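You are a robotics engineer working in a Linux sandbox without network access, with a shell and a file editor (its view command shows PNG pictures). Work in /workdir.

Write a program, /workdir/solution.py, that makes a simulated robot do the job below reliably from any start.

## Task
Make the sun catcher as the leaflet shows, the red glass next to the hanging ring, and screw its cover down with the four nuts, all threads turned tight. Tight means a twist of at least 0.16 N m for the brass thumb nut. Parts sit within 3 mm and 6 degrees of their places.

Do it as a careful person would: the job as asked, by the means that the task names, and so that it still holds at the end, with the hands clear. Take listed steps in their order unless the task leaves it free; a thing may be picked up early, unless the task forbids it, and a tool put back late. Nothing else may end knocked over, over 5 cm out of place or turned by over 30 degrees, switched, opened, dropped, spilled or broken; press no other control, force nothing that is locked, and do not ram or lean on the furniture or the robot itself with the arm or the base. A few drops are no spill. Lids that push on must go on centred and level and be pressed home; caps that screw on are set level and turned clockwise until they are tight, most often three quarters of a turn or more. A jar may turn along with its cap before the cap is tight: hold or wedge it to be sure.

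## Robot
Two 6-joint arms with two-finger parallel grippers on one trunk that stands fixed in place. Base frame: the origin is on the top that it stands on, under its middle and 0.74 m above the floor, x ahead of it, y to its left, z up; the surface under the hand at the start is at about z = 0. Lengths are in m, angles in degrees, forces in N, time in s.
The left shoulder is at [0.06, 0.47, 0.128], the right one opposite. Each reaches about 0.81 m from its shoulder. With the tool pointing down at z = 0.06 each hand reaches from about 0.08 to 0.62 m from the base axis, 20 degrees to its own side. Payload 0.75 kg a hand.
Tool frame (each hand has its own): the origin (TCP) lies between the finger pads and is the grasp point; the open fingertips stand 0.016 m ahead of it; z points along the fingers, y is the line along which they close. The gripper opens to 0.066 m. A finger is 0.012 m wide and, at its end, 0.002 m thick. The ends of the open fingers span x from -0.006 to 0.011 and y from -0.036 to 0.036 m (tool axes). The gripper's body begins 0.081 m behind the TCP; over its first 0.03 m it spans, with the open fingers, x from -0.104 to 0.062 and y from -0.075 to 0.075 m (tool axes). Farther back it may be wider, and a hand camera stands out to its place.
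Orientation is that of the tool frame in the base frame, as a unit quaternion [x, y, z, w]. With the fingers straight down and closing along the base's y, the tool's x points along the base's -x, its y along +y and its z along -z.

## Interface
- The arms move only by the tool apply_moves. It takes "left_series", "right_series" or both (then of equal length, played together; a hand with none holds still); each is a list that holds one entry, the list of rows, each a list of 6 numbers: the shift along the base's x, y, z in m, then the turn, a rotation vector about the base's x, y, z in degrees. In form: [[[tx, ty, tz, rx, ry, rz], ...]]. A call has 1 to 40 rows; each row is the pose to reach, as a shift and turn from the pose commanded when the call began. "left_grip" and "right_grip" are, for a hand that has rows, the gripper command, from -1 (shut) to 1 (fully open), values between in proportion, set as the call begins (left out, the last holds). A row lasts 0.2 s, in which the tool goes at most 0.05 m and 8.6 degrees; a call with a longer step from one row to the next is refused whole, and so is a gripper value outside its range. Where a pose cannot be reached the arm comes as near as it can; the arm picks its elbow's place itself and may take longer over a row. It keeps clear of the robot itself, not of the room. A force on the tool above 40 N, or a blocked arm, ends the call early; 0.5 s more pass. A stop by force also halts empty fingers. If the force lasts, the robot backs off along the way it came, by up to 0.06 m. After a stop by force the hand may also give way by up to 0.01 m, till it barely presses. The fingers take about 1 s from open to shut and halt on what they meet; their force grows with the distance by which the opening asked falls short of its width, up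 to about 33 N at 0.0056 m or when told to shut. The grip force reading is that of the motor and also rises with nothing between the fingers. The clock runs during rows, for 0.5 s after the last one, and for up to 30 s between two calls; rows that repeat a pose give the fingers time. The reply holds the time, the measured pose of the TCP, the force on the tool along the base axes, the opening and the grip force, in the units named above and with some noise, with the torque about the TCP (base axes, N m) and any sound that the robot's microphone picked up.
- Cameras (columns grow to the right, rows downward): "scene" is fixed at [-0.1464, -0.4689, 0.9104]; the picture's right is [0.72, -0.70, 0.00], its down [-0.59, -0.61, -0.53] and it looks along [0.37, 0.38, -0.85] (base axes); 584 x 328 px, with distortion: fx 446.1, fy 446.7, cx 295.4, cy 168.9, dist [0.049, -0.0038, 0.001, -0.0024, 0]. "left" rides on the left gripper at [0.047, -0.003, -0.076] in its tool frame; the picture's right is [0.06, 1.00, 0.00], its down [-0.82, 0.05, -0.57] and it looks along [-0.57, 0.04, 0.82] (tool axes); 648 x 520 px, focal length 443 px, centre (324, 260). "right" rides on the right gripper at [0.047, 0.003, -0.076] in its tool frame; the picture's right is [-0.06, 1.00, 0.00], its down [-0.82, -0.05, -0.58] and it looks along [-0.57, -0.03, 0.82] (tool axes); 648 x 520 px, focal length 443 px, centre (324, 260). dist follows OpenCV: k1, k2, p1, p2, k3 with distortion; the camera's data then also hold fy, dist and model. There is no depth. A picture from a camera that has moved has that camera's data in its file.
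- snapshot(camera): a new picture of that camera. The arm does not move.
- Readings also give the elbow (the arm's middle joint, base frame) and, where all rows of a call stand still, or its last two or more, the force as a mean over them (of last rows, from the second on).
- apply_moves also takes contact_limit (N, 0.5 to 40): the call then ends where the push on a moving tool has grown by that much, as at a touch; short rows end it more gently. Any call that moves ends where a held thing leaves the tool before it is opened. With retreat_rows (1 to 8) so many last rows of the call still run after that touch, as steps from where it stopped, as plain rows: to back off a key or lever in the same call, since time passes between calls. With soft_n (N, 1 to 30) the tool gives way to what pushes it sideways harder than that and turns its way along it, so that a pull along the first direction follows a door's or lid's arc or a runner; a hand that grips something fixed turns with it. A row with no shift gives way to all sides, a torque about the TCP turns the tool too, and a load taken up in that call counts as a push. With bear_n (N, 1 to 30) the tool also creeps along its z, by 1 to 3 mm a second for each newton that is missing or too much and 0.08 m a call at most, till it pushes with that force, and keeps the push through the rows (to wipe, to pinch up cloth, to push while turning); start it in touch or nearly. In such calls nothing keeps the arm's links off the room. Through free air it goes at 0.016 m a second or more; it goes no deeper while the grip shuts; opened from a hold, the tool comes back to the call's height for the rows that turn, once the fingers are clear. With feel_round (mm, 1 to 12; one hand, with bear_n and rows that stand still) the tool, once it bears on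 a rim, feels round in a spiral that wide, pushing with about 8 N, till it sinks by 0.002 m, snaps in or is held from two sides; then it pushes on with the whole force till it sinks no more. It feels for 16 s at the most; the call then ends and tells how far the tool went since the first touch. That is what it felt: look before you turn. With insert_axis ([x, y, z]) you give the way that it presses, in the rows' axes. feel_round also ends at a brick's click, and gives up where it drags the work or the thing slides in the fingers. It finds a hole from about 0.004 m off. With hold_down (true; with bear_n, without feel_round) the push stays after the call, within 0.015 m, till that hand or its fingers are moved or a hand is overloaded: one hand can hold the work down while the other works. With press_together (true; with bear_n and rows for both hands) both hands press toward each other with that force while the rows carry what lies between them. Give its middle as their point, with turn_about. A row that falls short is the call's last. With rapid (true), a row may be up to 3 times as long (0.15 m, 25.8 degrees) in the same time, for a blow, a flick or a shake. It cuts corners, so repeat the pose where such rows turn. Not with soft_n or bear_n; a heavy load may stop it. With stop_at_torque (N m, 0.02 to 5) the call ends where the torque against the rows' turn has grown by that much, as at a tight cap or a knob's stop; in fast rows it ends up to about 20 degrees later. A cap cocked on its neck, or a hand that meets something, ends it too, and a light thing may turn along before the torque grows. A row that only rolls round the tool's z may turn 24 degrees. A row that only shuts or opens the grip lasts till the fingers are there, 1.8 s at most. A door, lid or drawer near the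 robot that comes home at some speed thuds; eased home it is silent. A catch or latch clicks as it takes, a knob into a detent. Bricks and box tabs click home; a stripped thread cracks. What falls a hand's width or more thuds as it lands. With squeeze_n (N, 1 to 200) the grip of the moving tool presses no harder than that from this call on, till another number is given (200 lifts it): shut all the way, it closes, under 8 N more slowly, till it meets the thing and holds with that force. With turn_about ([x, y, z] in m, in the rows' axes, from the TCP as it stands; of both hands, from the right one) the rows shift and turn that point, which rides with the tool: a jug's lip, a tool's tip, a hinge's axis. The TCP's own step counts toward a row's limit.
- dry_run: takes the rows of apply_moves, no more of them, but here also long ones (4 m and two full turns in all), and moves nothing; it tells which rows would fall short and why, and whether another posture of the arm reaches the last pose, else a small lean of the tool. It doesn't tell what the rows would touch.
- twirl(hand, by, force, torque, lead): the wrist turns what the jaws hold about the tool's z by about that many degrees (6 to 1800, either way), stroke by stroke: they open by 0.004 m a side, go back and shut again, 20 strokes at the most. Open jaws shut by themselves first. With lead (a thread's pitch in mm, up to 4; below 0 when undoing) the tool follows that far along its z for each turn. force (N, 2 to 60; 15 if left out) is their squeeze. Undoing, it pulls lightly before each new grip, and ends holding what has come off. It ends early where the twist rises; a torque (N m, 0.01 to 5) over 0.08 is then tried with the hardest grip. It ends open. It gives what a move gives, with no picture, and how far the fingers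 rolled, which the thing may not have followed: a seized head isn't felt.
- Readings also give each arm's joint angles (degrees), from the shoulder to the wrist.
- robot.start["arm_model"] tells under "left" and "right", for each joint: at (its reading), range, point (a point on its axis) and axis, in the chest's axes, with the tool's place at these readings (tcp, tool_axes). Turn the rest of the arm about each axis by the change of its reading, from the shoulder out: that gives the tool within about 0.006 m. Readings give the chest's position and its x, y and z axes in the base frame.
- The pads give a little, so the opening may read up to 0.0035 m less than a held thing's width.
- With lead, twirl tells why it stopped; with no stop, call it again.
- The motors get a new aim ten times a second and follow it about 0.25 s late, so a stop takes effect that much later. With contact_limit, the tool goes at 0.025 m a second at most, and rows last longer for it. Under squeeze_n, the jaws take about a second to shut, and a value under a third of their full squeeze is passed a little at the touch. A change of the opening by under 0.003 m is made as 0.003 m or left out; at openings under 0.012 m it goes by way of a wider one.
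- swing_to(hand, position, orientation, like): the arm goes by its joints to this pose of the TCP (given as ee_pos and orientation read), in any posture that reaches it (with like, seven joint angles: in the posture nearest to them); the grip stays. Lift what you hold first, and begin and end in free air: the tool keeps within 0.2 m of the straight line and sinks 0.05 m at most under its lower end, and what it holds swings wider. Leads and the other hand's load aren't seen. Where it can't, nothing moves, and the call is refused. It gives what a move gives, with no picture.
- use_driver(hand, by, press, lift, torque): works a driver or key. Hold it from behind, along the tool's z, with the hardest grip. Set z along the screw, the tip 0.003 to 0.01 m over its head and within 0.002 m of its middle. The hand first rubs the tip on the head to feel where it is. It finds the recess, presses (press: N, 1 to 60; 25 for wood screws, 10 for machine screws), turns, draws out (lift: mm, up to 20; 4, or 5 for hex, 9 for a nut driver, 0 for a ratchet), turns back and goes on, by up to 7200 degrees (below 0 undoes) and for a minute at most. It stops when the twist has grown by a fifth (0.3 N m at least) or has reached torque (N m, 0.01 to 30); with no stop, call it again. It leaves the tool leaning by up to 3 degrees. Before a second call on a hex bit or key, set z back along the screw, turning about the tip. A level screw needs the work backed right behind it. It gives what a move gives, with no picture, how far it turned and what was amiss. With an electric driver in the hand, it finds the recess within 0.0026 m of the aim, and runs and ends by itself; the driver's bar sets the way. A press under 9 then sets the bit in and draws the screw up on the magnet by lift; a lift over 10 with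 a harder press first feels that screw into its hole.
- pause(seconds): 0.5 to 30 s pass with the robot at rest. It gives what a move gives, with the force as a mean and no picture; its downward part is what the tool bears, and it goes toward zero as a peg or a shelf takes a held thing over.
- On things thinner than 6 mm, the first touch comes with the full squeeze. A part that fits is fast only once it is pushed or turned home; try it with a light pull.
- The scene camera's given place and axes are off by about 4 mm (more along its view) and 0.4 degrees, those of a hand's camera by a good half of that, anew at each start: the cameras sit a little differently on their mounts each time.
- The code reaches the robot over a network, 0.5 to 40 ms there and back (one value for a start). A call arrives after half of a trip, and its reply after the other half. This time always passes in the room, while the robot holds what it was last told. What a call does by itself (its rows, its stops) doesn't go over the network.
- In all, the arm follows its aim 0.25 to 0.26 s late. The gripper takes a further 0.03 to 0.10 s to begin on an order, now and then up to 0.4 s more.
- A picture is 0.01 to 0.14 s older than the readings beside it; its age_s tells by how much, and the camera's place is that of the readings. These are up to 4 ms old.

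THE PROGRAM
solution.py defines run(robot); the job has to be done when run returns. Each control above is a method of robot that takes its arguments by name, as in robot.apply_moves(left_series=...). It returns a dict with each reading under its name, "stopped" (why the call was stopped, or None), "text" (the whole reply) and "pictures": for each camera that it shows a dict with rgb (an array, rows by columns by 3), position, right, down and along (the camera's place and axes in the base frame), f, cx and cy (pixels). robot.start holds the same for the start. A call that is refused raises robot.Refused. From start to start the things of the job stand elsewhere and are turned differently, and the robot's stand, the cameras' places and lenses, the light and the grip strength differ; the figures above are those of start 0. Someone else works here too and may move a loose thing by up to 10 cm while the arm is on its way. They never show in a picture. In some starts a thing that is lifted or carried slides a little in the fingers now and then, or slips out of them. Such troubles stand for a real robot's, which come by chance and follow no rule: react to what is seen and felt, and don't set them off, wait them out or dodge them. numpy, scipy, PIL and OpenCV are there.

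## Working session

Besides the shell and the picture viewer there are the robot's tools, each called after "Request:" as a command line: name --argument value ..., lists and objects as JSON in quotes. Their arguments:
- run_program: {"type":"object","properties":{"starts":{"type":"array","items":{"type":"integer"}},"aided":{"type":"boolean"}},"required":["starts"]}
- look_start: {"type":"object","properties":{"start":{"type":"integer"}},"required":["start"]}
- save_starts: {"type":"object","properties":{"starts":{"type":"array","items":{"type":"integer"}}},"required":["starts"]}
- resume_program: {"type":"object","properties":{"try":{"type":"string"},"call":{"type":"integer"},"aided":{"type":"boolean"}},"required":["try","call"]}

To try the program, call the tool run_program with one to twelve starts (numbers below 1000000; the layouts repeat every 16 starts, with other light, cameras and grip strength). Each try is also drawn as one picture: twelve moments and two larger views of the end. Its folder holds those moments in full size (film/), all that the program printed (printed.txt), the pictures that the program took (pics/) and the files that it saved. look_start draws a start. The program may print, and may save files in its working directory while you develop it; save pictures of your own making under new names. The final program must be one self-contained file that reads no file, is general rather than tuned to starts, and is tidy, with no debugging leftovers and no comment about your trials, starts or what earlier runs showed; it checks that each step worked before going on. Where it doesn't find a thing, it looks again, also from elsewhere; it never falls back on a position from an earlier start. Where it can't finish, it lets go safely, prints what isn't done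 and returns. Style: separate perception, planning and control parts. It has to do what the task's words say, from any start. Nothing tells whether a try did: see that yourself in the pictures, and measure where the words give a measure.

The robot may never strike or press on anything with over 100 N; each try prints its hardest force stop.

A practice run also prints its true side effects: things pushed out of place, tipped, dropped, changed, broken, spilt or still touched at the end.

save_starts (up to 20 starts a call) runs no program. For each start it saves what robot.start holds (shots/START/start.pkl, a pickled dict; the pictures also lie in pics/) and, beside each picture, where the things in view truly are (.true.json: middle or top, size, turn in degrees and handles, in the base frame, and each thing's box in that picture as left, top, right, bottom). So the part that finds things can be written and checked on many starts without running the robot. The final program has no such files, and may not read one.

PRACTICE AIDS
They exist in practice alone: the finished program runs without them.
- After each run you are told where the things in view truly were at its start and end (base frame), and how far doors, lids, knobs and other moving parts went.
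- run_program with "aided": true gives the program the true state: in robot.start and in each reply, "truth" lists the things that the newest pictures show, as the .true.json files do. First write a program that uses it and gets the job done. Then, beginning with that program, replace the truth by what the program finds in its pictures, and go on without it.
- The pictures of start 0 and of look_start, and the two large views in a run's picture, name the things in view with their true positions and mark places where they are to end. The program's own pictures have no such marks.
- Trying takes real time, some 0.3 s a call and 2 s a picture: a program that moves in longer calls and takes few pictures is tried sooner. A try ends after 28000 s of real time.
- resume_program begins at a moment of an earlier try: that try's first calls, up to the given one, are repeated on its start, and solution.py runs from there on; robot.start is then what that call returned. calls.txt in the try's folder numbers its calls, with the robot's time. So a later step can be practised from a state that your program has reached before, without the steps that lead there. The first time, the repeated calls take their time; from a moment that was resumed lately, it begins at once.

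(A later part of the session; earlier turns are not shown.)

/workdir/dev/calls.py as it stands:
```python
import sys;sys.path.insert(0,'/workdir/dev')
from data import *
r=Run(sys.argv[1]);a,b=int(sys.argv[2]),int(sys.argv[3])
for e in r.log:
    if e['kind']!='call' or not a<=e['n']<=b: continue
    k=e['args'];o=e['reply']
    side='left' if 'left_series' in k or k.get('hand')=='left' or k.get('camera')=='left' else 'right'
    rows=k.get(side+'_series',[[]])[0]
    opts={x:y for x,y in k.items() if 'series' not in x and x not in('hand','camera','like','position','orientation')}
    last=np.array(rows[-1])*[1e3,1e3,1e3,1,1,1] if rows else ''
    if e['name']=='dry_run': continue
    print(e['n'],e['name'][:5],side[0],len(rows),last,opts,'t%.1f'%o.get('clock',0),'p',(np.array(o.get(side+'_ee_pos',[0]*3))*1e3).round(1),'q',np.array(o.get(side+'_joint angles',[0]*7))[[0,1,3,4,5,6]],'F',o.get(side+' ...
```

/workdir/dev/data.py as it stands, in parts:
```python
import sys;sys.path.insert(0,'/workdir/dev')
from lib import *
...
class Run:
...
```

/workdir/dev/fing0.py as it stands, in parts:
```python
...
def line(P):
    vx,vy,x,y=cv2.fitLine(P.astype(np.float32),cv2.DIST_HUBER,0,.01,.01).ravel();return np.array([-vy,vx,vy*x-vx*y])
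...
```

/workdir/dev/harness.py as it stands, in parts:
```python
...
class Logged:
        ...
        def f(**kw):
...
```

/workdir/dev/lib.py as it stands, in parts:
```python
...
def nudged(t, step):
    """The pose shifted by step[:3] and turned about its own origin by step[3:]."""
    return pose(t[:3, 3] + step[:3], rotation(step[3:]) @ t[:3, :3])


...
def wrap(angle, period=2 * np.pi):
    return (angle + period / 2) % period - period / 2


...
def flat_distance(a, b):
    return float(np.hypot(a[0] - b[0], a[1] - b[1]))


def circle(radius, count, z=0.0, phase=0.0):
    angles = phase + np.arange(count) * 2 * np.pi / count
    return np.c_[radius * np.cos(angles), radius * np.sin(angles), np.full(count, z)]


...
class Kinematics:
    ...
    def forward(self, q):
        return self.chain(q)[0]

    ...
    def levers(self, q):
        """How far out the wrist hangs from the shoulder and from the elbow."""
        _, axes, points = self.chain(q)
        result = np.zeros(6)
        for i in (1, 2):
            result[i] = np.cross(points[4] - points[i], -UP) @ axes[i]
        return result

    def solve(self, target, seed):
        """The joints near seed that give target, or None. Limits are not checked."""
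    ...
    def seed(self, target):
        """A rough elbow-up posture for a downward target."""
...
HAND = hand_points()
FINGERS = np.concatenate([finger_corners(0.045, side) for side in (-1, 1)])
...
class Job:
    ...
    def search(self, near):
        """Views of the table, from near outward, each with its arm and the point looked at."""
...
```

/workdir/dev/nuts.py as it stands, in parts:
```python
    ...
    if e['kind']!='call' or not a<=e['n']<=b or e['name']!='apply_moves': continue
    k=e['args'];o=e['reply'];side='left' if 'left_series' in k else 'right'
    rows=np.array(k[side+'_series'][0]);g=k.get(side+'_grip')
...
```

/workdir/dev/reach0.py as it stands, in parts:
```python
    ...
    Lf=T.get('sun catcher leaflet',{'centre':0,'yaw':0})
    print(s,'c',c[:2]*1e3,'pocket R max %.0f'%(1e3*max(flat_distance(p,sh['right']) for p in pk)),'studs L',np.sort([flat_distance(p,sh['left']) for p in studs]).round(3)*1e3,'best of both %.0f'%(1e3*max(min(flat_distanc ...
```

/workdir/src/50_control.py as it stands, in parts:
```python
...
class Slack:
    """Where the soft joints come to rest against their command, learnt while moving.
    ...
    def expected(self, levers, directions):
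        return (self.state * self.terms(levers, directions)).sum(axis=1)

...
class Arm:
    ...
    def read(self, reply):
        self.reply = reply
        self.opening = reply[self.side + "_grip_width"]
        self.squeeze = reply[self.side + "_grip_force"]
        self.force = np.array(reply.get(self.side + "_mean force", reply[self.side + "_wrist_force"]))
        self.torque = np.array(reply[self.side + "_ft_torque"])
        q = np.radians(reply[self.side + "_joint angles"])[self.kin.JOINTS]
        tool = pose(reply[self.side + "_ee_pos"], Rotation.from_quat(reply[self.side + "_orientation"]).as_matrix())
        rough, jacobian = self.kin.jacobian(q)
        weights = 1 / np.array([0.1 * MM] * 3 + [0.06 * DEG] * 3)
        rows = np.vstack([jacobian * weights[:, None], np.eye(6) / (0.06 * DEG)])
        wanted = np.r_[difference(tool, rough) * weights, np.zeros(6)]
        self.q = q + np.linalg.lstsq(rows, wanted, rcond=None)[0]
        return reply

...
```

```bash
cd /workdir; for s in 9 11 13 14; do a=$(grep -m1 "make_snug" runs/021_start$s/trace.txt | awk '{print $1}'); echo "== $s"; python dev/nuts.py 021_start$s $a 3000 | grep -v "\[3[0-9][0-9]\]0" | cut -c1-150; done
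```

```text
== 9

726 l [323 103  34] gf33 w21.6 z48 fr-0.12| [330]-0.15(-124 c-1) STOP
733 l [323 103  33] gf33 w21.6 z47 fr-0.12| [-90]-0.24(-85)
753 r [221 -28  34] gf33 w21.3 z50 fr-0.13| [330]-0.28(-119) STOP
773 l [204  86  34] gf33 w21.8 z49 fr-0.14| [330]-0.30(-147) STOP
793 r [337 -14  34] gf33 w21.6 z51 fr-0.12| [329]-0.25(-159 c2) STOP
809 l [321  98  34] gf33 w21.3 z50 fr0.14| 0.21(11) 0.17(12) 0.24(12) 0.29(11)
824 l [323  97  33] gf33 w21.8 z49 fr0.13| 0.20(11) 0.23(-0) 0.40(4) 0.48(10)
843 r [217 -31  33] gf33 w21.8 z50 fr0.15| 0.27(-0) 0.33(-0) 0.28(-0) 0.49(1)
860 l [207  87  33] gf33 w21.3 z49 fr0.14| 0.49(5) 0.45(4) 0.26(-0) 0.55(-0)
877 r [333 -21  33] gf33 w21.8 z49 fr0.13| 0.24(10) 0.28(11) 0.30(-0) 0.36(10)
892 r [333 -21  33] gf33 w21.8 z49 fr0.11| 0.20(-0) 0.41(5) 0.45(10) 0.38(4)
909 l [324  96  33] gf33 w21.8 z49 fr0.14| 0.29(8) 0.30(1) 0.43(10) 0.49(9)
926 r [216 -30  33] gf33 w21.8 z50 fr0.12| 0.25(-0) 0.46(-0 c1) 0.13(-0) 0.21(-0)
941 r [216 -29  33] gf33 w21.8 z50 fr0.15| 0.21(-1 c1) 0.42(-0) 0.27(-0) 0.41(-0)
958 l [208  88  33] gf33 w21.8 z49 fr0.17| 0.31(-0) 0.47(-0) 0.24(-0) 0.53(-0)
975 r [333 -21  33] gf33 w21.6 z49 fr0.12| 0.40(4) 0.44(9) 0.27(1) 0.29(-0)
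== 11

733 l [348  72  34] gf24 w22.0 z48 fr-0.11| [329]-0.16(-125 c-1) STOP
740 l [346  75  33] gf24 w21.5 z48 fr-0.11| [-90]-0.11(-87)
761 r [220 -31  34] gf24 w21.7 z44 fr-0.12| [330]-0.19(-120 c-1) STOP
780 l [229  85  34] gf24 w21.5 z47 fr-0.13| [329]-0.22(-139 c1) STOP
800 r [333 -40  34] gf24 w21.7 z46 fr-0.13| [330]-0.13(-152 c1) STOP
814 l [345  75  34] gf24 w21.7 z48 fr0.12| 0.13(11) 0.10(12) 0.15(8) 0.18(10)
829 l [344  74  33] gf24 w22.0 z49 fr0.13| 0.29(10) 0.13(-0) 0.35(5) 0.38(10)
844 l [345  74  33] gf24 w22.0 z49 fr0.11| 0.19(-0) 0.43(3 c1) 0.23(1) 0.25(-0)
859 l [348  73  33] gf24 w22.0 z51 fr0.10| 0.18(-0) 0.36(1) 0.27(-1 c1) 0.20(1)
877 r [215 -26  33] gf24 w21.7 z46 fr0.06| 0.36(-0) 0.23(1) 0.21(-0) 0.33(-1 c1)
894 l [234  92  33] gf24 w22.0 z49 fr0.12| 0.30(1) 0.33(5) 0.25(-0) 0.34(-0)
908 l [234  92  33] gf24 w22.0 z50 fr0.09| 0.10(-0) 0.38(1) 0.25(-0) 0.28(-0)
925 r [329 -44  33] gf24 w22.0 z45 fr0.05| 0.21(12) 0.26(12) 0.19(7) 0.15(-0)
940 r [329 -44  33] gf24 w22.0 z46 fr0.10| 0.10(-0) 0.28(2) 0.30(8) 0.20(-0)
955 r [329 -45  33] gf24 w21.5 z45 fr0.08| 0.34(5) 0.26(1) 0.24(-0) 0.26(-0)
970 r [329 -45  33] gf24 w21.5 z44 fr0.08| 0.34(-0) 0.18(1) 0.26(-0) 0.27(-0)
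987 l [350  71  33] gf24 w21.7 z48 fr0.11| 0.34(11) 0.25(1) 0.28(-0) 0.44(8 c1)
1004 r [214 -24  33] gf24 w22.0 z44 fr0.07| 0.23(-0) 0.31(-0) 0.13(-0) 0.27(-0)
1018 r [214 -23  33] gf24 w21.7 z46 fr0.09| 0.29(-1 c1) 0.29(1) 0.17(-0) 0.37(-0)
1032 r [213 -23  33] gf25 w22.0 z45 fr0.08| 0.27(-0) 0.32(-0) 0.17(-0) 0.45(1)
1049 l [235  93  33] gf24 w22.0 z48 fr0.10| 0.15(-0) 0.45(-0) 0.24(-0) 0.29(-0)
1066 r [328 -45  33] gf23 w21.7 z45 fr0.07| 0.29(-0) 0.35(10) 0.26(1) 0.24(-0)
== 13

753 r [346 -29  33] gf31 w21.4 z45 fr-0.09| [330]-0.20(-0 c1) STOP
761 r [345 -30  33] gf31 w21.4 z44 fr-0.01| [-90]-0.16(-1 c-1)
773 l [237  97  35] gf31 w21.8 z47 fr-0.01| [330]-0.26(13) STOP
781 l [237  97  35] gf31 w21.4 z48 fr-0.03| [330]-0.19(52) STOP
800 l [354  89  34] gf31 w21.4 z50 fr-0.04| [330]-0.21(121) STOP
814 r [229 -19  35] gf31 w21.8 z42 fr-0.04| [330]-0.15(-137) STOP
824 r [228 -20  34] gf31 w21.8 z43 fr-0.11| [329]-0.12(24) STOP
836 r [345 -29  33] gf31 w21.8 z42 fr0.10| 0.36(-0 c1) 0.27(-0) 0.16(-0) 0.41(-0 c1)
851 r [343 -31  33] gf31 w21.8 z43 fr0.09| 0.29(1) 0.32(-1 c1) 0.16(-0) 0.36(-0)
865 r [342 -33  33] gf31 w21.8 z43 fr0.09| 0.20(-0 c1) 0.28(-0) 0.14(-0) 0.39(-0)
879 r [341 -35  33] gf31 w21.8 z43 fr0.11| 0.27(-0) 0.36(-0) 0.14(-0 c1) 0.36(-0)
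898 l [241  96  35] gf31 w21.4 z50 fr0.11| 0.17(11) 0.18(12) 0.15(12) 0.17(12)
912 l [242  96  35] gf31 w21.8 z51 fr0.09| 0.20(11) 0.18(12) 0.23(12) 0.33(12)
929 l [242  96  34] gf31 w21.8 z51 fr0.12| 0.30(4) 0.29(11) 0.25(11) 0.28(12)
944 l [242  96  34] gf30 w21.8 z52 fr0.15| 0.19(2) 0.36(4) 0.35(11 c1) 0.31(11)
961 l [363  73  34] gf31 w21.8 z50 fr0.14| 0.17(11) 0.21(9) 0.27(4) 0.37(7 c1)
975 l [363  72  34] gf31 w21.8 z50 fr0.13| 0.27(-0) 0.45(4) 0.30(1 c1) 0.19(-0)
989 l [363  73  34] gf30 w21.8 z48 fr0.12| 0.23(-0) 0.41(1) 0.35(1) 0.21(-0)
1003 l [363  73  34] gf31 w21.8 z49 fr0.10| 0.25(-0) 0.33(1) 0.38(-0 c1) 0.19(1)
1020 r [225 -19  34] gf31 w21.8 z44 fr0.11| 0.12(11) 0.13(12) 0.12(12) 0.20(12)
1036 r [225 -19  34] gf32 w21.4 z44 fr0.11| 0.20(7) 0.27(11) 0.28(12) 0.27(10 c1)
1051 r [223 -16  34] gf31 w21.8 z46 fr0.08| 0.13(2) 0.35(3) 0.29(11 c1) 0.33(11)
1066 r [335 -42  33] gf31 w21.8 z42 fr0.11| 0.15(-0) 0.39(-0) 0.21(-0) 0.15(-0)
1081 r [336 -40  33] gf31 w21.8 z44 fr0.10| 0.14(-0) 0.40(-1 c1) 0.29(-0) 0.27(-0)
1100 l [249 101  34] gf31 w21.8 z50 fr0.10| 0.11(11) 0.10(11 c1) 0.19(12) 0.12(12)
1115 l [249 101  34] gf31 w21.8 z50 fr0.13| 0.15(12) 0.14(12) 0.25(7) 0.23(11)
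1130 l [250 101  34] gf31 w21.8 z49 fr0.10| 0.27(11) 0.28(11) 0.18(-0) 0.31(5)
1145 l [250 101  34] gf31 w21.8 z50 fr0.13| 0.19(-0) 0.39(5) 0.38(11) 0.38(12)
1161 l [364  73  34] gf31 w21.4 z49 fr0.14| 0.28(11) 0.37(11) 0.36(5) 0.20(-0)
1177 l [363  74  34] gf31 w21.4 z50 fr0.13| 0.28(1) 0.24(-0) 0.38(-0 c1) 0.16(-0)
1191 l [363  74  34] gf31 w21.4 z48 fr0.11| 0.29(1) 0.19(-0) 0.43(-0) 0.27(-0 c1)
1205 l [363  74  34] gf31 w21.4 z48 fr0.14| 0.35(-0) 0.21(1) 0.39(-0) 0.26(1)
1220 l [363  74  34] gf31 w21.4 z48 fr0.09| 0.35(1) 0.20(-0) 0.43(1) 0.32(-0)
1239 r [221 -12  34] gf31 w21.8 z42 fr0.12| 0.11(12) 0.14(12) 0.25(12) 0.26(11)
1254 r [221 -12  34] gf31 w21.4 z43 fr0.07| 0.30(8) 0.33(11) 0.33(11) 0.35(12)
== 14

811 l [318  62  34] gf33 w22.0 z46 fr-0.11| [330]-0.18(-122) STOP
818 l [317  63  33] gf33 w22.0 z44 fr-0.11| [-90]-0.14(-89)
839 r [182 -36  34] gf33 w22.0 z49 fr-0.10| [330]-0.24(-138) STOP
862 l [199  83  34] gf33 w21.6 z43 fr-0.10| [330]-0.22(-124) STOP
882 r [295 -51  34] gf32 w21.6 z47 fr-0.11| [330]-0.29(-155 c2) STOP
898 l [314  61  34] gf33 w21.2 z45 fr0.08| 0.11(11) 0.10(12) 0.10(12) 0.10(12)
912 l [315  60  33] gf33 w22.0 z44 fr0.09| 0.06(12) 0.14(12) 0.25(10 c1) 0.19(5)
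928 l [316  60  33] gf33 w21.2 z46 fr0.11| 0.33(11) 0.40(12) 0.27(2) 0.25(-1 c1)
943 l [318  58  33] gf34 w22.0 z45 fr0.09| 0.21(-0) 0.43(1) 0.43(7) 0.25(-0)
961 r [176 -30  33] gf33 w21.2 z50 fr0.09| 0.36(-0) 0.24(-0) 0.48(-1 c1) 0.25(1)
978 l [203  85  33] gf33 w21.6 z42 fr0.03| 0.31(11) 0.35(11) 0.19(-0) 0.38(1)
995 r [290 -57  33] gf33 w21.2 z49 fr0.13| 0.33(9) 0.42(9) 0.50(8) 0.26(1)
1012 l [318  57  33] gf34 w21.2 z44 fr0.08| 0.39(10) 0.49(10) 0.30(3) 0.18(-0)
1029 r [176 -29  33] gf33 w21.2 z50 fr0.08| 0.39(-0) 0.23(-0) 0.51(-0) 0.32(1)
1048 l [205  85  33] gf33 w22.0 z44 fr0.08| 0.24(-0) 0.43(-0) 0.25(1) 0.30(-0)
1067 r [289 -58  33] gf33 w21.2 z50 fr0.15| 0.43(7 c1) 0.32(4) 0.24(-0) 0.40(-0 c1)
1083 r [285 -57  33] gf33 w22.0 z49 fr0.13| 0.27(-0) 0.39(2) 0.17(-0) 0.26(-0)
1098 r [285 -57  33] gf32 w22.0 z49 fr0.13| 0.18(-0) 0.40(1) 0.23(-0) 0.33(-0)
1114 r [285 -57  33] gf34 w22.0 z49 fr0.14| 0.16(-0) 0.37(-0 c1) 0.29(-0) 0.32(1)
```

```bash
cd /workdir
cat > dev/moves.py <<'EOF'
import sys,pickle,numpy as np
# jumps of true things between calls, and sounds
for name in sys.argv[1:]:
    st,log=pickle.load(open(f'/workdir/runs/{name}/log.pkl','rb'));last={};out=[]
    for e in log:
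        if e['kind']!='call': continue
        o=e['reply']
        for l in o['text'].split('\n'):
            if any(w in l.lower() for w in('sound','thud','crack','click','heard')): out.append('%d:%s'%(e['n'],l[:50]))
        for t in o.get('truth') or []:
            if not any(w in t['name'] for w in('frame','board','leaflet')) and ('glass' in t['name'] or 'nut' in t['name'] or 'cover' in t['name']): continue
            p=np.array(t['centre'])*1e3;k=t['name']
            if k in last and np.linalg.norm(p-last[k][1])>7 and sum(x['name']==k for x in o['truth'])==1: out.append('%d-%d:%s%s'%(last[k][0],e['n'],k.split()[-1][:5]+k[0],(p-last[k][1]).round().astype(int)[:2]))
            last[k]=(e['n'],p)
    print(name,' '.join(out)[:700])
EOF
python dev/moves.py $(cd runs; ls -d 021*); tail -n 75 runs/021_start15/trace.txt | head -5; grep -n "put\|DONE\|find_frame\|!!" runs/021_start15/trace.txt | tail -32 | cut -c1-150
```

```text
021_start10 
021_start11 
021_start12 
021_start13 
021_start14 
021_start15 670-671:framer[-53 -61] 671-672:framer[-2 -1] 693-694:framer[165 -49] 693-694:boards[ 27 -39] 696-697:framer[ -51 -176] 696-697:boards[  8 -66] 792-793:framer[ 0 -2] 795-796:framer[ 32 103] 642-806:leafls[11 -1] 817-818:framer[-10  56] 820-821:framer[ -33 -170] 817-821:boards[ -33 -144] 858-859:framer[-1 -2] 861-862:framer[  8 166] 864-865:framer[ -23 -166] 899-900:framer[-1 -1] 902-903:framer[-22  89] 903-904:framer[0 2] 921-922:framer[ 0 -2] 924-925:framer[44 81] 927-928:framer[ -23 -168] 965-966:framer[-1 -2] 968-969:framer[ 21 169] 971-972:framer[ -28 -169] 1007-1008:framer[-1  0] 1010-1011:framer[-76  56] 1011-1012:framer[0 1] 1028-1029:framer[-1 -2] 1031-1032:framer[ 87 123] 1034-1035:
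021_start16 
021_start18 
021_start6 
021_start7 
021_start8 
021_start9 
 986 1267.3  !! start_nut the left hand finds no way there
 986 1267.3  recover 
 988 1268.8    grip R 0.008 -> 8.0 
 993 1275.5  start_nut brass3
 993 1275.5    seek brass3
454: 495  621.7  DONE brass2 state 496 [299 4 12 y0 t0]
493: 538  721.4  DONE brass2 state 538 [299 8 11 y-1 t0]
529: 568  758.3  DONE brass1 state 569 [299 10 11 y-2 t0]
569: 611  851.0  DONE brass1 state 611 [297 12 12 y-3 t1]
615: 694  946.3      find_frame (297 12 12)
621: 714  967.7      !! find_frame the left hand finds no way there
622: 714  967.7    !! bring the left hand finds no way there
623: 714  967.7  !! start_nut the left hand finds no way there
676: 818 1088.8      find_frame (297 12 12)
682: 835 1107.3      !! find_frame the left hand finds no way there
683: 835 1107.3    !! bring the left hand finds no way there
684: 835 1107.3  !! start_nut the left hand finds no way there
704: 862 1136.5      find_frame (297 12 12)
710: 879 1155.0      !! find_frame the left hand finds no way there
711: 879 1155.0    !! bring the left hand finds no way there
712: 879 1155.0  !! start_nut the left hand finds no way there
747: 925 1202.1      find_frame (297 12 12)
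753: 942 1220.5      !! find_frame the left hand finds no way there
754: 942 1220.5    !! bring the left hand finds no way there
755: 942 1220.5  !! start_nut the left hand finds no way there
775: 969 1249.0      find_frame (297 12 12)
781: 986 1267.3      !! find_frame the left hand finds no way there
782: 986 1267.3    !! bring the left hand finds no way there
783: 986 1267.3  !! start_nut the left hand finds no way there
818:1032 1313.2      find_frame (297 12 12)
824:1049 1331.8      !! find_frame the left hand finds no way there
825:1049 1331.8    !! bring the left hand finds no way there
826:1049 1331.8  !! start_nut the left hand finds no way there
846:1076 1360.0      find_frame (297 12 12)
852:1093 1378.4      !! find_frame the left hand finds no way there
853:1093 1378.4    !! bring the left hand finds no way there
854:1093 1378.4  !! start_nut the left hand finds no way there
```

```bash
cd /workdir; sed -n '570,620p' runs/021_start15/trace.txt | cut -c1-170; python dev/calls.py 021_start15 668 672 | cut -c1-230;  python dev/calls.py 021_start15 692 697 | cut -c1-230
```

```text
 611  851.0  start_nut brass3
 611  851.0    seek brass3
 611  851.0      examine R brass (362 -71 12)
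 619  861.8        find_solid #668 #671 -> None 
 619  861.8      examine R brass (321 -100 12)
 625  868.1        find_solid #674 #678 -> None 
 625  868.1      examine R brass (322 -18 12)
 631  874.5        find_solid #681 #684 -> None 
 631  874.5      examine R brass (401 -14 12)
 637  880.8        find_solid #687 #690 -> fit([402 8 1 y-2 t22] s0.57 v1.00 n92) 
 640  886.0        find_solid #687 #690 #693 -> fit([403 7 5 y5 t22] s0.46 v1.00 n107) 
 640  886.0      examine R brass (330 -70 12)
 646  892.6        find_solid #696 #699 -> None 
 646  892.6      examine L brass (358 183 12)
 654  902.0        find_solid #704 #707 -> fit([343 192 18 y2 t25] s0.29 v1.00 n27) 
 654  902.0      examine L brass (269 67 12)
 660  908.0        find_solid #710 #713 -> fit([243 74 37 y-27 t1] s0.85 v1.00 n181) 
 660  908.0      = [243 74 37 y-27 t1] 
 660  908.0    = L [243 74 37 y-27 t1] 
 660  908.0    take L brass3 [243 74 37 y-27 t1]
 660  908.0      grasp L -> lean 0 room 99 stretch 436 stops 1 
 663  910.0      refit #716 -> <0.4 0.4 -0.4|0.2 0.5 -0.5> s0.85 v1.00 
 665  911.0      settle L -> True [-0.1 -0.5 -0.4] 
 666  912.3      settle L -> True [ 0.1  0.4 -0.2] 
 667  913.6      grip L 0.000 -> 21.8 
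 668  915.0      refit #722 -> <-0.1 -0.3 -1.0|1.9 2.6 2.0> s0.86 v0.76 
 668  915.0    bring L brass3 L
 668  915.0    set_down L (353 -50 34)
 673  920.9      press L ->  F[-1.  9.  3.] 
 674  922.0      grip L 0.032 -> 32.3 
 675  923.6    seek brass3
 675  923.6      examine R brass (160 -50 7)
 683  936.2        find_solid #734 #737 -> fit([159 -48 36 y-32 t2] s0.84 v1.00 n170) 
 683  936.2      = [159 -48 36 y-32 t2] 
 683  936.2    = R [159 -48 36 y-32 t2] 
 683  936.2    take R brass3 [159 -48 36 y-32 t2]
 683  936.2      grasp R -> lean 0 room 51 stretch 433 stops 2 
 686  937.9      refit #740 -> <-0.1 -0.3 -0.2|-0.4 0.1 0.0> s0.90 v1.00 
 688  938.9      settle R -> True [ 1.4  0.4 -0.7] 
 689  940.2      settle R -> True [ 0.4 -0.3  0.1] 
 690  941.3      grip R 0.000 -> 21.3 
 691  942.7      refit #745 -> <-0.1 -0.4 -0.7|0.3 3.9 0.4> s0.88 v0.76 
 691  942.7    bring R brass3 R
 694  946.3      refit #748 -> <-0.1 -0.0 -0.7|-0.9 5.3 1.0> s0.81 v0.76 
 694  946.3      track #748 False <0.0 0.0 0.0|0.0 0.0 0.0>
 694  946.3      find_frame (297 12 12)
 699  953.4        find_plate #753 -> None 
 702  955.3        find_plate #756 -> None 
 705  957.7        find_plate #759 -> None 
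 708  960.8        find_plate #762 -> None 
 714  967.7        find_plate #769 -> fit([356 -290 34 y41 t0] s0.95 v0.96 n287) 
668 apply l 4 [ 2.29 -4.56 34.07 -1.54 -0.79  0.26] {} t915.0 p [247.7  79.4  58.6] q [ 64.5  21.7  93.3  -0.4  66.4 -49.8] F [0.8, -2.7, -12.0] T [-0.02, 0.03, 0.04] w 0.0218 
669 snaps l 0  {} t0.0 p [0. 0. 0.] q [0 0 0 0 0 0] F None T None w None 
671 apply l 10 [ -86.94 -124.23   -7.51   -1.53   -1.64   25.4 ] {} t917.7 p [169.7 -44.   59.5] q [79.2 38.3 64.8 -3.2 76.8 -8.6] F [-2.1, 17.1, -5.6] T [-0.1, 0.19, -0.07] w 0.0219 
672 apply l 5 [ -1.29   2.37 -47.59   0.43   0.05  -0.24] {} t919.2 p [166.1 -46.4  39.8] q [79.7 38.6 68.2 -3.6 71.5 -7.8] F [-1.0, 5.6, 23.3] T [0.61, 0.33, 0.03] w 0.0214 
692 snaps r 0  {} t0.0 p [0. 0. 0.] q [0 0 0 0 0 0] F None T None w None 
694 apply r 14 [200.67  -3.33  -7.29  -6.78   3.57 -60.82] {} t946.3 p [342.7 -32.6  66.3] q [56.3 37.9 64.   2.1 79.2 -1.1] F [-9.9, -9.9, -5.1] T [0.3, 0.31, 0.1] w 0.0218 
695 snaps r 0  {} t0.0 p [0. 0. 0.] q [0 0 0 0 0 0] F None T None w None 
697 apply r 16 [ -49.31 -294.27    4.83    3.57   -1.66  -22.35] {} t950.2 p [ 306.4 -329.3   79.3] q [ 27.9  -8.3 129.4   3.2  55.7  -7.6] F [9.3, 6.6, -6.4] T [-0.19, -0.06, 0.02] w 0.0214 
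```

```bash
cd /workdir; awk '/start_nut brass2/{f=1} f' runs/021_start10/trace.txt | grep -v "settle\|refit" | head -75 | sed -E 's/; the commanded pose is now the measured one//; s/ +/ /g' | cut -c1-190
```

```text
 485 645.0 start_nut brass2
 485 645.0 seek brass2
 485 645.0 examine L brass (241 216 12)
 493 655.1 find_solid #538 #541 -> fit([242 217 15 y-11 t3] s0.93 v1.00 n170) 
 493 655.1 = [242 217 15 y-11 t3] 
 493 655.1 = L [242 217 15 y-11 t3] 
 493 655.1 take L brass2 [242 217 15 y-11 t3]
 493 655.1 grasp L -> lean 0 room 75 stretch 312 stops 2 
 500 661.0 grip L 0.000 -> 21.4 
 501 662.9 !! take the left arm was stopped: stopped in row 5 (left hand): the held thing left the tool
 501 662.9 !! start_nut the left arm was stopped: stopped in row 5 (left hand): the held thing left the tool
 501 662.9 recover 
 502 664.0 grip L 0.008 -> 8.0 
 505 668.4 start_nut brass2
 505 668.4 seek brass2
 505 668.4 examine L brass (242 185 12)
 511 673.5 find_solid #557 #560 -> fit([242 185 11 y6 t3] s0.84 v1.00 n151) 
 511 673.5 = [242 185 11 y6 t3] 
 511 673.5 = L [242 185 11 y6 t3] 
 511 673.5 take L brass2 [242 185 11 y6 t3]
 511 673.5 grasp L -> lean 0 room 70 stretch 339 stops 2 
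 518 678.5 !! take the fingers do not get down beside the part
 518 678.5 !! start_nut the fingers do not get down beside the part
 518 678.5 recover 
 519 680.0 start_nut brass2
 519 680.0 seek brass2
 519 680.0 examine L brass (242 185 11)
 525 687.4 find_solid #571 #574 -> fit([242 186 11 y7 t3] s0.82 v1.00 n146) 
 525 687.4 = [242 186 11 y7 t3] 
 525 687.4 = L [242 186 11 y7 t3] 
 525 687.4 take L brass2 [242 186 11 y7 t3]
 525 687.4 grasp L -> lean 0 room 70 stretch 338 stops 2 
 532 692.6 grip L 0.000 -> 21.4 
 533 694.1 bring L brass2 L
 536 697.6 track #586 True <-0.3 -2.4 1.9|0.2 0.0 -1.5>
 536 697.6 = [-59 -59 21 y45 t0] 
 536 697.6 enter L L [-59 -59 21 y45 t0] 0.013
 538 698.6 offset L -> <-0.7 0.3 16.8|0.1 -0.3 1.5> 
 540 699.7 offset L -> <-1.4 -0.4 16.3|-0.3 0.8 2.0> 
 542 700.7 offset L -> <-1.5 -0.1 17.6|0.6 0.2 0.8> 
 544 701.6 offset L -> <-0.7 -0.9 15.1|-0.1 0.1 1.0> 
 546 702.8 offset L -> <-0.6 -0.2 9.6|-0.3 0.1 0.3> 
 546 702.8 offset L -> <-0.6 -0.2 9.6|-0.3 0.1 0.3> 
 546 702.8 offset L -> <-0.6 -0.2 9.6|-0.3 0.1 0.3> 
 548 711.5 roll -> 160 False q6 166 tw 0.11 gf 32 ver [344 9 24] y-104 t0 nut [300 81 52] y16 t179 nut [387 -62 35] y-87 t0 
 549 712.6 grip L 0.041 -> 41.3 
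 550 713.9 = L 
 550 713.9 confirm brass2 L
 550 713.9 sits #600 brass2 -> True 
 550 713.9 = True 
 550 713.9 DONE brass2 state 551 [344 6 12 y-104 t1]
 550 713.9 run_down brass2
 554 718.8 roll -> -332 False q6 -164 tw -0.10 gf 0 
 554 718.8 track #604 True <1.9 1.3 -0.8|0.4 -0.3 1.1>
 557 721.9 grip L 0.000 -> 21.4 
 557 721.9 grip_nut -> h -1.0 exp 5.6 frame [346 7 11 y-103 t0] 
 558 731.8 roll -> 330 False q6 166 tw 0.06 gf 33 ver [343 10 24] y-104 t0 nut [301 81 34] y-145 t180 nut [386 -62 35] y-87 t0 
 559 732.9 grip L 0.041 -> 41.3 
 562 738.8 roll -> -332 False q6 -164 tw -0.10 gf 0 
 567 743.4 grip L 0.000 -> 21.4 
 567 743.4 grip_nut -> h -1.2 exp 4.6 frame [345 8 11 y-104 t0] 
 568 758.0 roll -> 330 False q6 165 tw 0.09 gf 33 ver [343 11 24] y-105 t0 nut [302 82 34] y-114 t180 nut [385 -61 35] y-88 t0 
 569 759.1 grip L 0.041 -> 41.3 
 572 765.0 roll -> -331 False q6 -164 tw -0.09 gf 0 
 576 768.7 grip L 0.000 -> 21.1 
 576 768.7 grip_nut -> h -0.7 exp 3.7 frame [345 8 11 y-103 t0] 
 577 781.2 roll -> 330 False q6 166 tw 0.08 gf 33 ver [343 11 24] y-105 t0 nut [301 82 34] y-83 t180 nut [385 -61 35] y-87 t0 
 578 782.4 grip L 0.041 -> 41.3 
 581 788.3 roll -> -332 False q6 -164 tw -0.15 gf 0 
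 585 792.0 grip L 0.000 -> 21.1 
 585 792.0 grip_nut -> h 0.3 exp 2.8 frame [344 8 12 y-104 t0] 
 586 804.9 roll -> 330 False q6 166 tw 0.04 gf 33 ver [343 11 24] y-105 t0 nut [301 83 34] y-55 t180 nut [385 -61 35] y-87 t0 
 587 806.0 grip L 0.041 -> 41.3 
 590 812.0 roll -> -331 False q6 -164 tw -0.11 gf 0 
 594 815.7 grip L 0.000 -> 21.1 
```

```bash
cd /workdir; awk '/start_nut brass0/{f=1} f' runs/021_start13/trace.txt | grep  "grip_nut\|run_down\|roll.*gf [23]\|offset\|press" | head -26 | sed -E 's/; the commanded pose is now the measured one//; s/ +/ /g' | cut -c1-150
```

```text
 445 540.5 offset L -> <-0.2 1.4 16.4|-3.1 1.3 1.4> 
 447 541.6 offset L -> <-1.0 0.4 17.4|3.0 -1.5 0.2> 
 449 542.6 offset L -> <0.7 0.3 13.6|0.6 -0.4 0.5> 
 451 543.9 offset L -> <0.4 0.4 6.8|0.1 0.1 0.3> 
 451 543.9 offset L -> <0.4 0.4 6.8|0.1 0.1 0.3> 
 451 543.9 offset L -> <0.4 0.4 6.8|0.1 0.1 0.3> 
 453 550.7 roll -> 170 False q6 43 tw 0.14 gf 31 ver [291 18 24] y-92 t0 nut [348 -42 47] y87 t0 
 455 553.6 run_down brass0
 464 562.8 grip_nut -> h 6.5 exp 5.5 frame [298 22 13 y-91 t0] 
 465 573.3 roll -> 330 False q6 165 tw 0.18 gf 31 ver [290 20 24] y-91 t0 nut [348 -40 39] y-86 t0 
 474 586.9 grip_nut -> h 5.2 exp 4.6 frame [298 23 13 y-90 t0] 
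 475 597.5 roll -> 330 False q6 165 tw 0.14 gf 32 ver [290 20 24] y-91 t0 nut [348 -39 38] y-57 t0 
 483 608.9 grip_nut -> h 3.0 exp 3.7 frame [298 23 13 y-90 t0] 
 484 617.4 roll -> 330 False q6 165 tw 0.15 gf 31 ver [290 21 24] y-91 t0 nut [348 -38 37] y-28 t0 
 493 630.5 grip_nut -> h 3.3 exp 2.8 frame [297 25 12 y-90 t0] 
 494 640.3 roll -> 330 False q6 165 tw 0.20 gf 31 ver [290 22 24] y-90 t0 nut [349 -37 36] y1 t0 
 502 651.9 grip_nut -> h 2.5 exp 1.9 frame [298 25 11 y-90 t0] 
 503 655.2 roll -> 133 False q6 -32 tw 0.13 gf 30 ver [290 22 24] y-90 t0 nut [349 -37 35] y31 t0 
 524 678.0 offset L -> <-2.4 0.2 16.3|0.9 -0.3 1.7> 
 526 679.1 offset L -> <-0.4 0.3 15.5|0.3 -0.0 1.3> 
 528 680.3 offset L -> <0.2 -0.4 7.8|0.1 0.0 0.4> 
 528 680.3 offset L -> <0.2 -0.4 7.8|0.1 0.0 0.4> 
 528 680.3 offset L -> <0.2 -0.4 7.8|0.1 0.0 0.4> 
 530 689.4 roll -> 170 False q6 167 tw 0.13 gf 31 ver [290 23 24] y-90 t0 nut [350 -37 35] y-101 t0 nut [231 81 48] y-15 t3 
 532 692.9 run_down brass2
 539 700.6 grip_nut -> h 4.4 exp 5.5 frame [298 25 11 y-90 t0] 
```

```bash
cd /workdir; a=$(grep -m1 "make_snug" runs/021_start13/trace.txt | awk '{print $1}'); python dev/nuts.py 021_start13 $a 830 | cut -c1-120; echo == 8; grep -n -B3 -A12 "held thing" runs/021_start8/trace.txt | grep -v "settle\|refit" | sed -n '3,24p' | sed -E 's/; the commanded pose is now the measured one//; s/ +/ /g' | cut -c1-170; grep -c "dry run" runs/021_start8/trace.txt;  grep "dry run" runs/021_start8/trace.txt | cut -c14-140 | sed -E 's/ +/ /g' | sort | uniq -c | sort -rn | head -5; echo == 9;  grep -B7 -m1 "no way" runs/021_start9/trace.txt | sed -E 's/ +/ /g'| cut -c1-170; grep -h "dry run" runs/021_start{9,15,16,18}/trace.txt | cut -c14-140 | sed -E 's/ +/ /g' | sort | uniq -c | sort -rn | head -5
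```

```text
735 r [347 -28  35] gf32 w21.8 z45 fr0.00| [329]0.07(-31)
743 r [346 -29  34] gf30 w21.8 z41 fr-0.07| [329]0.18(-37)
753 r [346 -29  33] gf31 w21.4 z45 fr-0.09| [330]-0.20(-0 c1) STOP
761 r [345 -30  33] gf31 w21.4 z44 fr-0.01| [-90]-0.16(-1 c-1)
773 l [237  97  35] gf31 w21.8 z47 fr-0.01| [330]-0.26(13) STOP
781 l [237  97  35] gf31 w21.4 z48 fr-0.03| [330]-0.19(52) STOP
792 l [354  89  35] gf31 w21.8 z49 fr-0.03| [330]0.13(-29)
800 l [354  89  34] gf31 w21.4 z50 fr-0.04| [330]-0.21(121) STOP
814 r [229 -19  35] gf31 w21.8 z42 fr-0.04| [330]-0.15(-137) STOP
824 r [228 -20  34] gf31 w21.8 z43 fr-0.11| [329]-0.12(24) STOP
== 8
245: 281 299.5 !! seat_glass the right arm was stopped: stopped in row 3 (right hand): the held thing left the tool
246- 281 299.5 recover 
247- 282 300.6 grip R 0.008 -> 8.0 
248- 286 307.6 seat_glass blue4
249- 286 307.6 seek blue4
250- 286 307.6 examine R blue (151 -365 12)
251- 292 315.2 find_solid #323 #326 -> fit([153 -361 11 y-132 t2] s0.94 v1.00 n233) 
252- 292 315.2 = [153 -361 11 y-132 t2] 
253- 292 315.2 = R [153 -361 11 y-132 t2] 
254- 292 315.2 take R blue4 [153 -361 11 y-132 t2]
255- 292 315.2 dry run refused right hand would fall short: row 14, 15, 16, 17, 18, 19 (row 14: the arm would meet the robot's body; short by
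256- 292 315.2 dry run refused right hand would fall short: row 5, 6, 7, 8, 9, 10 (row 5: the arm would meet the robot's body; short by 0.006
257- 292 315.2 dry run refused right hand would fall short: row 14, 15, 16, 17, 18, 19 (row 14: the arm would meet the robot's body; short by
175
     18  dry run refused right hand would fall short: row 15, 16, 17, 18, 19 (row 15: the arm would meet the robot's body; short by 
     15  dry run refused right hand would fall short: row 14, 15, 16, 17, 18, 19 (row 14: the arm would meet the robot's body; short
     11  dry run refused right hand would fall short: row 14, 15, 16, 17, 18, 19, 20 (row 14: the arm would meet the robot's body; s
      6  dry run refused right hand would fall short: row 8, 9, 10, 11 (row 8: the arm would meet the robot's body; short by 0.033 m
      6  dry run refused right hand would fall short: row 7, 8, 9, 10, 11, 12, 13 (row 7: the arm would meet the robot's body; short
== 9
 270 297.2 find_solid #301 #304 -> fit([200 -353 16 y-133 t33] s0.83 v1.00 n255) 
 273 303.5 find_solid #301 #304 #308 -> fit([199 -353 17 y-133 t36] s0.94 v1.00 n461) 
 273 303.5 = [199 -353 17 y-133 t36] 
 273 303.5 = R [199 -353 17 y-133 t36] 
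 273 303.5 take R blue4 [199 -353 17 y-133 t36]
 273 303.5 dry run refused right hand would fall short: row 16, 17 (row 16: the arm would meet the robot's body; short by 0.034 m and 1.0
 273 303.5 dry run refused right hand would fall short: row 8, 9, 10, 11 (row 8: the arm would meet the robot's body; short by 0.007 m an
 273 303.5 !! grasp the right hand finds no way there
      2  dry run refused right hand would fall short: row 7, 8, 9, 10 (row 7: the arm would meet the robot's body; short by 0.019 m 
      2  dry run refused right hand would fall short: row 5, 6, 7, 8 (row 5: the arm would meet the robot's body; short by 0.022 m a
      2  dry run refused right hand would fall short: row 25, 26, 27, 28 (row 25: the arm would meet the robot's body; short by 0.01
      2  dry run refused right hand would fall short: row 14, 15 (row 14: the arm would meet the robot's body; short by 0.032 m and 
      1  dry run refused right hand would fall short: row 9, 10, 11, 12 (row 9: the arm would meet the robot's body; short by 0.009 
```

```bash
cd /workdir; cat > dev/dry0.py <<'EOF'
import sys;sys.path.insert(0,'/workdir/dev')
from data import *
import re,glob,collections
D=[];why=collections.Counter()
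for p in sorted(glob.glob('/workdir/runs/02[1-9]*')):
    r=Run(p.split('/')[-1]);last=r.st
    for e in r.log:
        if e['kind']!='call': continue
        o=e['reply']
        if e['name']=='dry_run':
            side='left' if 'left_series' in e['args'] else 'right';rows=np.array(e['args'][side+'_series'][0])
            bad=[];w=''
            if 'fall short' in o['text']:
                m=re.search(r'fall short: row ([0-9, ]+)(.*)',o['text'],re.S);bad=[int(x) for x in m.group(1).replace(',',' ').split()];w=re.sub(r'[0-9.]+','#',m.group(2))[:150];why[w]+=1
            kin=r.kin[side];q=np.radians(last[side+'_joint angles'])[kin.JOINTS]
            c=kin.forward(q-Slack().expected(kin.levers(q),np.zeros(6)))
            D.append(dict(run=r.name,n=e['n'],side=side,q=q,poses=[nudged(c,np.r_[x[:3],np.radians(x[3:])]) for x in rows],bad=bad,text=o['text']))
        elif 'left_ee_pos' in o: last=o
pickle.dump(D,open('/tmp/dry.pkl','wb'))
print(len(D),sum(bool(d['bad']) for d in D))
for k,v in why.most_common(8): print(v,k)
for d in [d for d in D if d['bad'] and d['run'].endswith('t8')][:30:3]:
    T=d['poses'][d['bad'][0]-1];L=d['poses'][-1]
    print(d['n'],len(d['poses']),d['bad'],(T[:3,3]*1e3).round(),'z',T[:3,2],'x',T[:3,0],'| end',(L[:3,3]*1e3).round(),L[:3,2],L[:3,0])
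EOF
python dev/dry0.py
```

```text
1659 201
139 (row #: the arm would meet the robot's body; short by # m and # degrees; no clear posture reaches the last pose from here)
60 (row #: the arm would meet the robot's body; short by # m and # degrees; no clear posture reaches the last pose from here; it does with the tool turne
2 (row #: the arm would meet the robot's body; short by # m and # degrees; another posture of the arm reaches the last pose)
256 8 [3, 4, 5, 6, 7, 8] [ 168. -351.   75.] z [-0.12  0.07 -0.99] x [ 0.74 -0.66 -0.14] | end [ 156. -346.   29.] [-0.06  0.05 -1.  ] [ 0.72 -0.69 -0.08]
259 8 [5, 6, 7, 8] [ 160. -342.   45.] z [-0.16 -0.06 -0.98] x [ 0.72 -0.69 -0.08] | end [ 158. -344.   29.] [-0.16 -0.06 -0.98] [ 0.72 -0.69 -0.07]
262 18 [16, 17, 18] [ 169. -352.   70.] z [-0.17  0.19 -0.97] x [-0.69  0.68  0.26] | end [ 166. -350.   29.] [-0.17  0.18 -0.97] [-0.69  0.67  0.25]
265 18 [16, 17, 18] [ 155. -348.   68.] z [ 0.06 -0.06 -1.  ] x [-0.72  0.69 -0.08] | end [ 158. -351.   28.] [ 0.06 -0.07 -1.  ] [-0.71  0.7  -0.09]
268 6 [3, 4, 5, 6] [ 172. -347.   45.] z [-0.39  0.17 -0.91] x [ 0.66 -0.63 -0.4 ] | end [ 166. -345.   30.] [-0.39  0.17 -0.91] [ 0.66 -0.64 -0.4 ]
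271 17 [13, 14, 15, 16, 17] [ 179. -356.   73.] z [-0.28  0.3  -0.91] x [-0.89  0.27  0.36] | end [ 170. -352.   29.] [-0.28  0.3  -0.91] [-0.66  0.63  0.41]
274 17 [16, 17] [ 173. -349.   33.] z [-0.39  0.18 -0.9 ] x [-0.65  0.63  0.41] | end [ 171. -349.   28.] [-0.39  0.18 -0.9 ] [-0.65  0.64  0.41]
296 19 [14, 15, 16, 17, 18, 19] [ 165. -353.   77.] z [-0.21 -0.04 -0.98] x [-0.97  0.11  0.21] | end [ 156. -355.   30.] [-0.17 -0.06 -0.98] [-0.71  0.7   0.08]
299 12 [6, 7, 8, 9, 10, 11, 12] [ 159. -349.   77.] z [-0.14 -0.16 -0.98] x [ 0.8  -0.6  -0.02] | end [ 149. -352.   28.] [-0.03 -0.2  -0.98] [ 0.7  -0.71  0.12]
302 19 [15, 16, 17, 18, 19] [ 169. -355.   77.] z [-0.29  0.07 -0.95] x [-0.91  0.3   0.3 ] | end [ 160. -355.   30.] [-0.28  0.06 -0.96] [-0.69  0.68  0.25]
```

```bash
cd /workdir; cat > dev/dry1.py <<'EOF'
import sys;sys.path.insert(0,'/workdir/dev')
from data import *
D=pickle.load(open('/tmp/dry.pkl','rb'));r=Run('021_start8');R=[]
for d in D:
    kin=r.kin[d['side']];q=d['q']
    for i,T in enumerate(d['poses'],1):
        near=flat_distance(T[:3,3],kin.shoulder)
        bad=i in d['bad']
        if near>.3 and not bad: continue
        q2=kin.solve(T,kin.seed(T))
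        if q2 is None: continue
        q2[5]=wrap(q2[5]);sg=1 if d['side']=='right' else -1
        R.append((bad,near,T[2,3],*np.degrees(q2),sg,bool(d['bad']) and i==d['bad'][0],*T[:3].ravel()))
R=np.array(R);pickle.dump(R,open('/tmp/dryR.pkl','wb'))
print(r.kin['right'].points,r.kin['right'].axes,np.degrees(r.kin['right'].limits).T,np.degrees(r.kin['right'].home))
B=R[R[:,10]==1];G=R[R[:,0]==0]
print(len(B),len(G));print('first bad: near z q1..q6');
for b in B[np.argsort(-B[:,1])][::9]: print((b[1:3]*1e3).round(),b[3:9].round(),b[9])
print('good nearest')
for b in G[np.argsort(G[:,1])][:160:10]: print((b[1:3]*1e3).round(),b[3:9].round(),b[9])
EOF
python dev/dry1.py
```

```text
[[ 0.06 -0.47  0.08]
 [ 0.06 -0.47  0.13]
 [ 0.09 -0.44  0.43]
 [ 0.22 -0.29  0.47]
 [ 0.28 -0.22  0.49]
 [ 0.28 -0.22  0.39]] [[ 0.    0.    1.  ]
 [-0.76  0.66  0.  ]
 [-0.76  0.66  0.  ]
 [ 0.64  0.74  0.21]
 [-0.76  0.66  0.  ]
 [-0.01 -0.01 -1.  ]] [[-175. -104.    2. -175. -105. -175.]
 [ 175.   70.  178.  175.  126.  175.]] [ 49.05  -3.11  81.09   0.09 103.11  48.72]
201 6528
first bad: near z q1..q6
[186.  46.] [ -0. -15. 152.  37.  59.   7.] 1.0
[178.  48.] [  11.  -26.  156.   30.   51. -152.] 1.0
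[167.  45.] [  25.  -13.  146.   21.   65. -125.] 1.0
[162.  42.] [  21.   -2.  142.   21.   73. -132.] 1.0
[160.  70.] [ 29. -29. 150.  16.  63.  65.] 1.0
[159.  76.] [ 22. -19. 144.  19.  73.  31.] 1.0
[158.  44.] [  38.  -11.  144.   11.   67. -106.] 1.0
[157.  79.] [ 51. -16. 140.  -0.  76.  71.] 1.0
[157.  32.] [ 28.  -6. 144.  17.  67.  58.] 1.0
[156.  78.] [ 51. -17. 140.  -0.  75.  72.] 1.0
[156.  76.] [ 41. -24. 145.   7.  69.  44.] 1.0
[156.  76.] [  43.  -24.  145.    6.   69. -100.] 1.0
[155.  76.] [  36.  -24.  146.   12.   69. -106.] 1.0
[155.  76.] [ 57. -14. 139.  -3.  78. -83.] 1.0
[154.  42.] [ 57. -11. 144.  -3.  67. -75.] 1.0
[154.  75.] [ 56. -14. 139.  -3.  77. -83.] 1.0
[154.  79.] [  48.  -15.  139.    1.   77. -104.] 1.0
[153.  77.] [ 57. -14. 139.  -4.  77.  69.] 1.0
[153.  33.] [ 46. -11. 146.   5.  63.  87.] 1.0
[152.  73.] [ 40. -31. 150.   7.  64.  43.] 1.0
[151.  74.] [ 56. -25. 146.  -6.  68.  55.] 1.0
[149.  30.] [ 70. -17. 151.   6.  58.  28.] 1.0
[146.  74.] [ 62. -16. 141.  -7.  77.  52.] 1.0
good nearest
[124. 226.] [ 84. -45. 127.   1.  99.  -2.] -1.0
[126. 226.] [ 83. -45. 126.   1.  99.  -1.] -1.0
[128. 221.] [ 82. -44. 127.   2.  98.  -0.] -1.0
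[131. 222.] [ 84. -45. 127.  -1.  97.  -2.] -1.0
[132. 224.] [ 84. -44. 127.  -1.  97.   3.] -1.0
[133. 222.] [ 79. -43. 127.  -2.  98.   0.] -1.0
[134. 224.] [ 84. -45. 127.   1.  96.   0.] 1.0
[135. 221.] [ 79. -42. 126.  -3.  98.  -3.] 1.0
[136. 223.] [ 77. -44. 127.   3.  96.  -4.] 1.0
[137. 225.] [ 85. -45. 127.  -2.  96.  -2.] 1.0
[138. 222.] [ 84. -44. 127.  -4.  96.  -1.] 1.0
[139. 220.] [ 85. -44. 127.  -3.  95.  -1.] 1.0
[140. 224.] [ 78. -43. 126.   2.  96.   1.] -1.0
[141. 224.] [ 83. -45. 127.   3.  94.  -4.] -1.0
[142. 128.] [ 52. -35. 141.   3.  81. -22.] 1.0
[144. 219.] [139. -41. 126.   3.  96. 118.] -1.0
```

```bash
cd /workdir; cat > dev/dry2.py <<'EOF'
import sys;sys.path.insert(0,'/workdir/dev')
from data import *
R=pickle.load(open('/tmp/dryR.pkl','rb'));R=R[(R[:,1]<.25)]
bad=R[:,0]==1;T=R[:,11:].reshape(-1,3,4);S=np.c_[np.full(len(R),.06),-.47*R[:,9]]
res=[]
def ev(name,f):
    o=np.sort(f);errs=[((f[bad]>t).sum()+(f[~bad]<=t).sum(),t) for t in o[:1600:2]];e,t=min(errs);res.append((e,name,t,np.percentile(f[bad],[90,99,100]),np.percentile(f[~bad],[0,.2,1])))
sets={'hand':HAND,'axis':np.linspace((0,0,0),(0,0,-.2),21),'axis.08':np.linspace((0,0,-.08),(0,0,-.2),13),'bar':np.linspace((0,-.075,-.09),(0,.075,-.09),5),'fing':FINGERS}
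for z in (-.06,-.08,-.1,-.12,-.14,-.16):
  for x in (-.02,0,.02): sets['pt%.2f,%.2f'%(x,z)]=np.array([[x,0,z]])
for n,P in sets.items():
    X=np.einsum('nij,pj->npi',T[:,:,:3],P)+T[:,None,:,3]
    h=np.linalg.norm(X[:,:,:2]-S[:,None],axis=2)
    for top in (.04,.08,.1,.128,.15,.18,.22):
        ev('%s top%.2f'%(n,top),np.hypot(h,np.maximum(0,X[:,:,2]-top)).min(axis=1))
print(bad.sum(),(~bad).sum())
for r in sorted(res,key=lambda r:r[0])[:8]: print(r[0],r[1],'%.3f'%r[2],(r[3]*1e3).round(),(r[4]*1e3).round())
for r in sorted(res,key=lambda r:r[0]):
    if r[1].startswith('hand'): print(r[0],r[1],'%.3f'%r[2],(r[3]*1e3).round(),(r[4]*1e3).round())
EOF
python dev/dry2.py
```

```text
1039 4058
180 fing top0.04 0.130 [130. 133. 137.] [114. 123. 128.]
196 fing top0.08 0.124 [124. 128. 130.] [111. 116. 120.]
288 pt-0.02,-0.06 top0.04 0.194 [199. 206. 210.] [166. 179. 189.]
296 pt0.00,-0.06 top0.04 0.191 [196. 200. 201.] [156. 173. 183.]
318 pt-0.02,-0.06 top0.08 0.180 [185. 192. 197.] [155. 165. 175.]
324 pt-0.02,-0.08 top0.04 0.207 [213. 221. 226.] [180. 186. 197.]
334 fing top0.10 0.123 [123. 127. 130.] [107. 113. 117.]
336 pt0.00,-0.06 top0.08 0.176 [181. 185. 187.] [152. 160. 168.]
586 hand top0.04 0.144 [175. 182. 188.] [105. 115. 126.]
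592 hand top0.08 0.126 [146. 154. 158.] [ 91.  93. 101.]
608 hand top0.10 0.113 [133. 141. 145.] [80. 84. 93.]
726 hand top0.13 0.098 [119. 128. 131.] [67. 76. 85.]
738 hand top0.15 0.093 [112. 121. 124.] [63. 70. 80.]
782 hand top0.18 0.092 [110. 117. 121.] [63. 70. 77.]
798 hand top0.22 0.093 [110. 117. 121.] [53. 65. 76.]
```

```bash
cd /workdir; cat > dev/dry3.py <<'EOF'
import sys;sys.path.insert(0,'/workdir/dev')
from data import *
R=pickle.load(open('/tmp/dryR.pkl','rb'));R=R[(R[:,1]<.25)&(R[:,2]<.12)]
T=R[:,11:].reshape(-1,3,4);im=np.full((520,1040,3),255,np.uint8)
for r,t in sorted(zip(R.tolist(),T),key=lambda a:a[0][0]):
    x,y=t[0,3]-.06,(t[1,3]+.47*r[9])*r[9]
    cv2.circle(im,(int(60+x*2000),int(500-y*2000)),1+int(r[0]),(0,0,255) if r[0] else (0,160,0),-1)
    cv2.circle(im,(int(540+(r[1]-.1)*3000),int(500-r[2]*4000)),1+int(r[0]),(0,0,255) if r[0] else (0,160,0),-1)
for k in (.15,.2): cv2.circle(im,(60,500),int(k*2000),(0,0,0),1);cv2.line(im,(int(540+(k-.1)*3000),0),(int(540+(k-.1)*3000),520),(0,0,0))
f=cv2.imread('runs/021_start8/film.png');print(f.shape)
import glob
g=cv2.imread(sorted(glob.glob('runs/021_start8/film/*'))[-1]);print(g.shape)
g=cv2.resize(g,(int(g.shape[1]*520/g.shape[0]),520))
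cv2.imwrite('dev/a.png',np.hstack([im,g]))
EOF
python dev/dry3.py; ls runs/021_start8/film
```

```text
(1000, 1280, 3)
(400, 640, 3)
00_0s.png
01_22s.png
02_45s.png
03_66s.png
04_91s.png
05_108s.png
06_135s.png
07_175s.png
08_227s.png
09_268s.png
10_341s.png
11_387s.png
```

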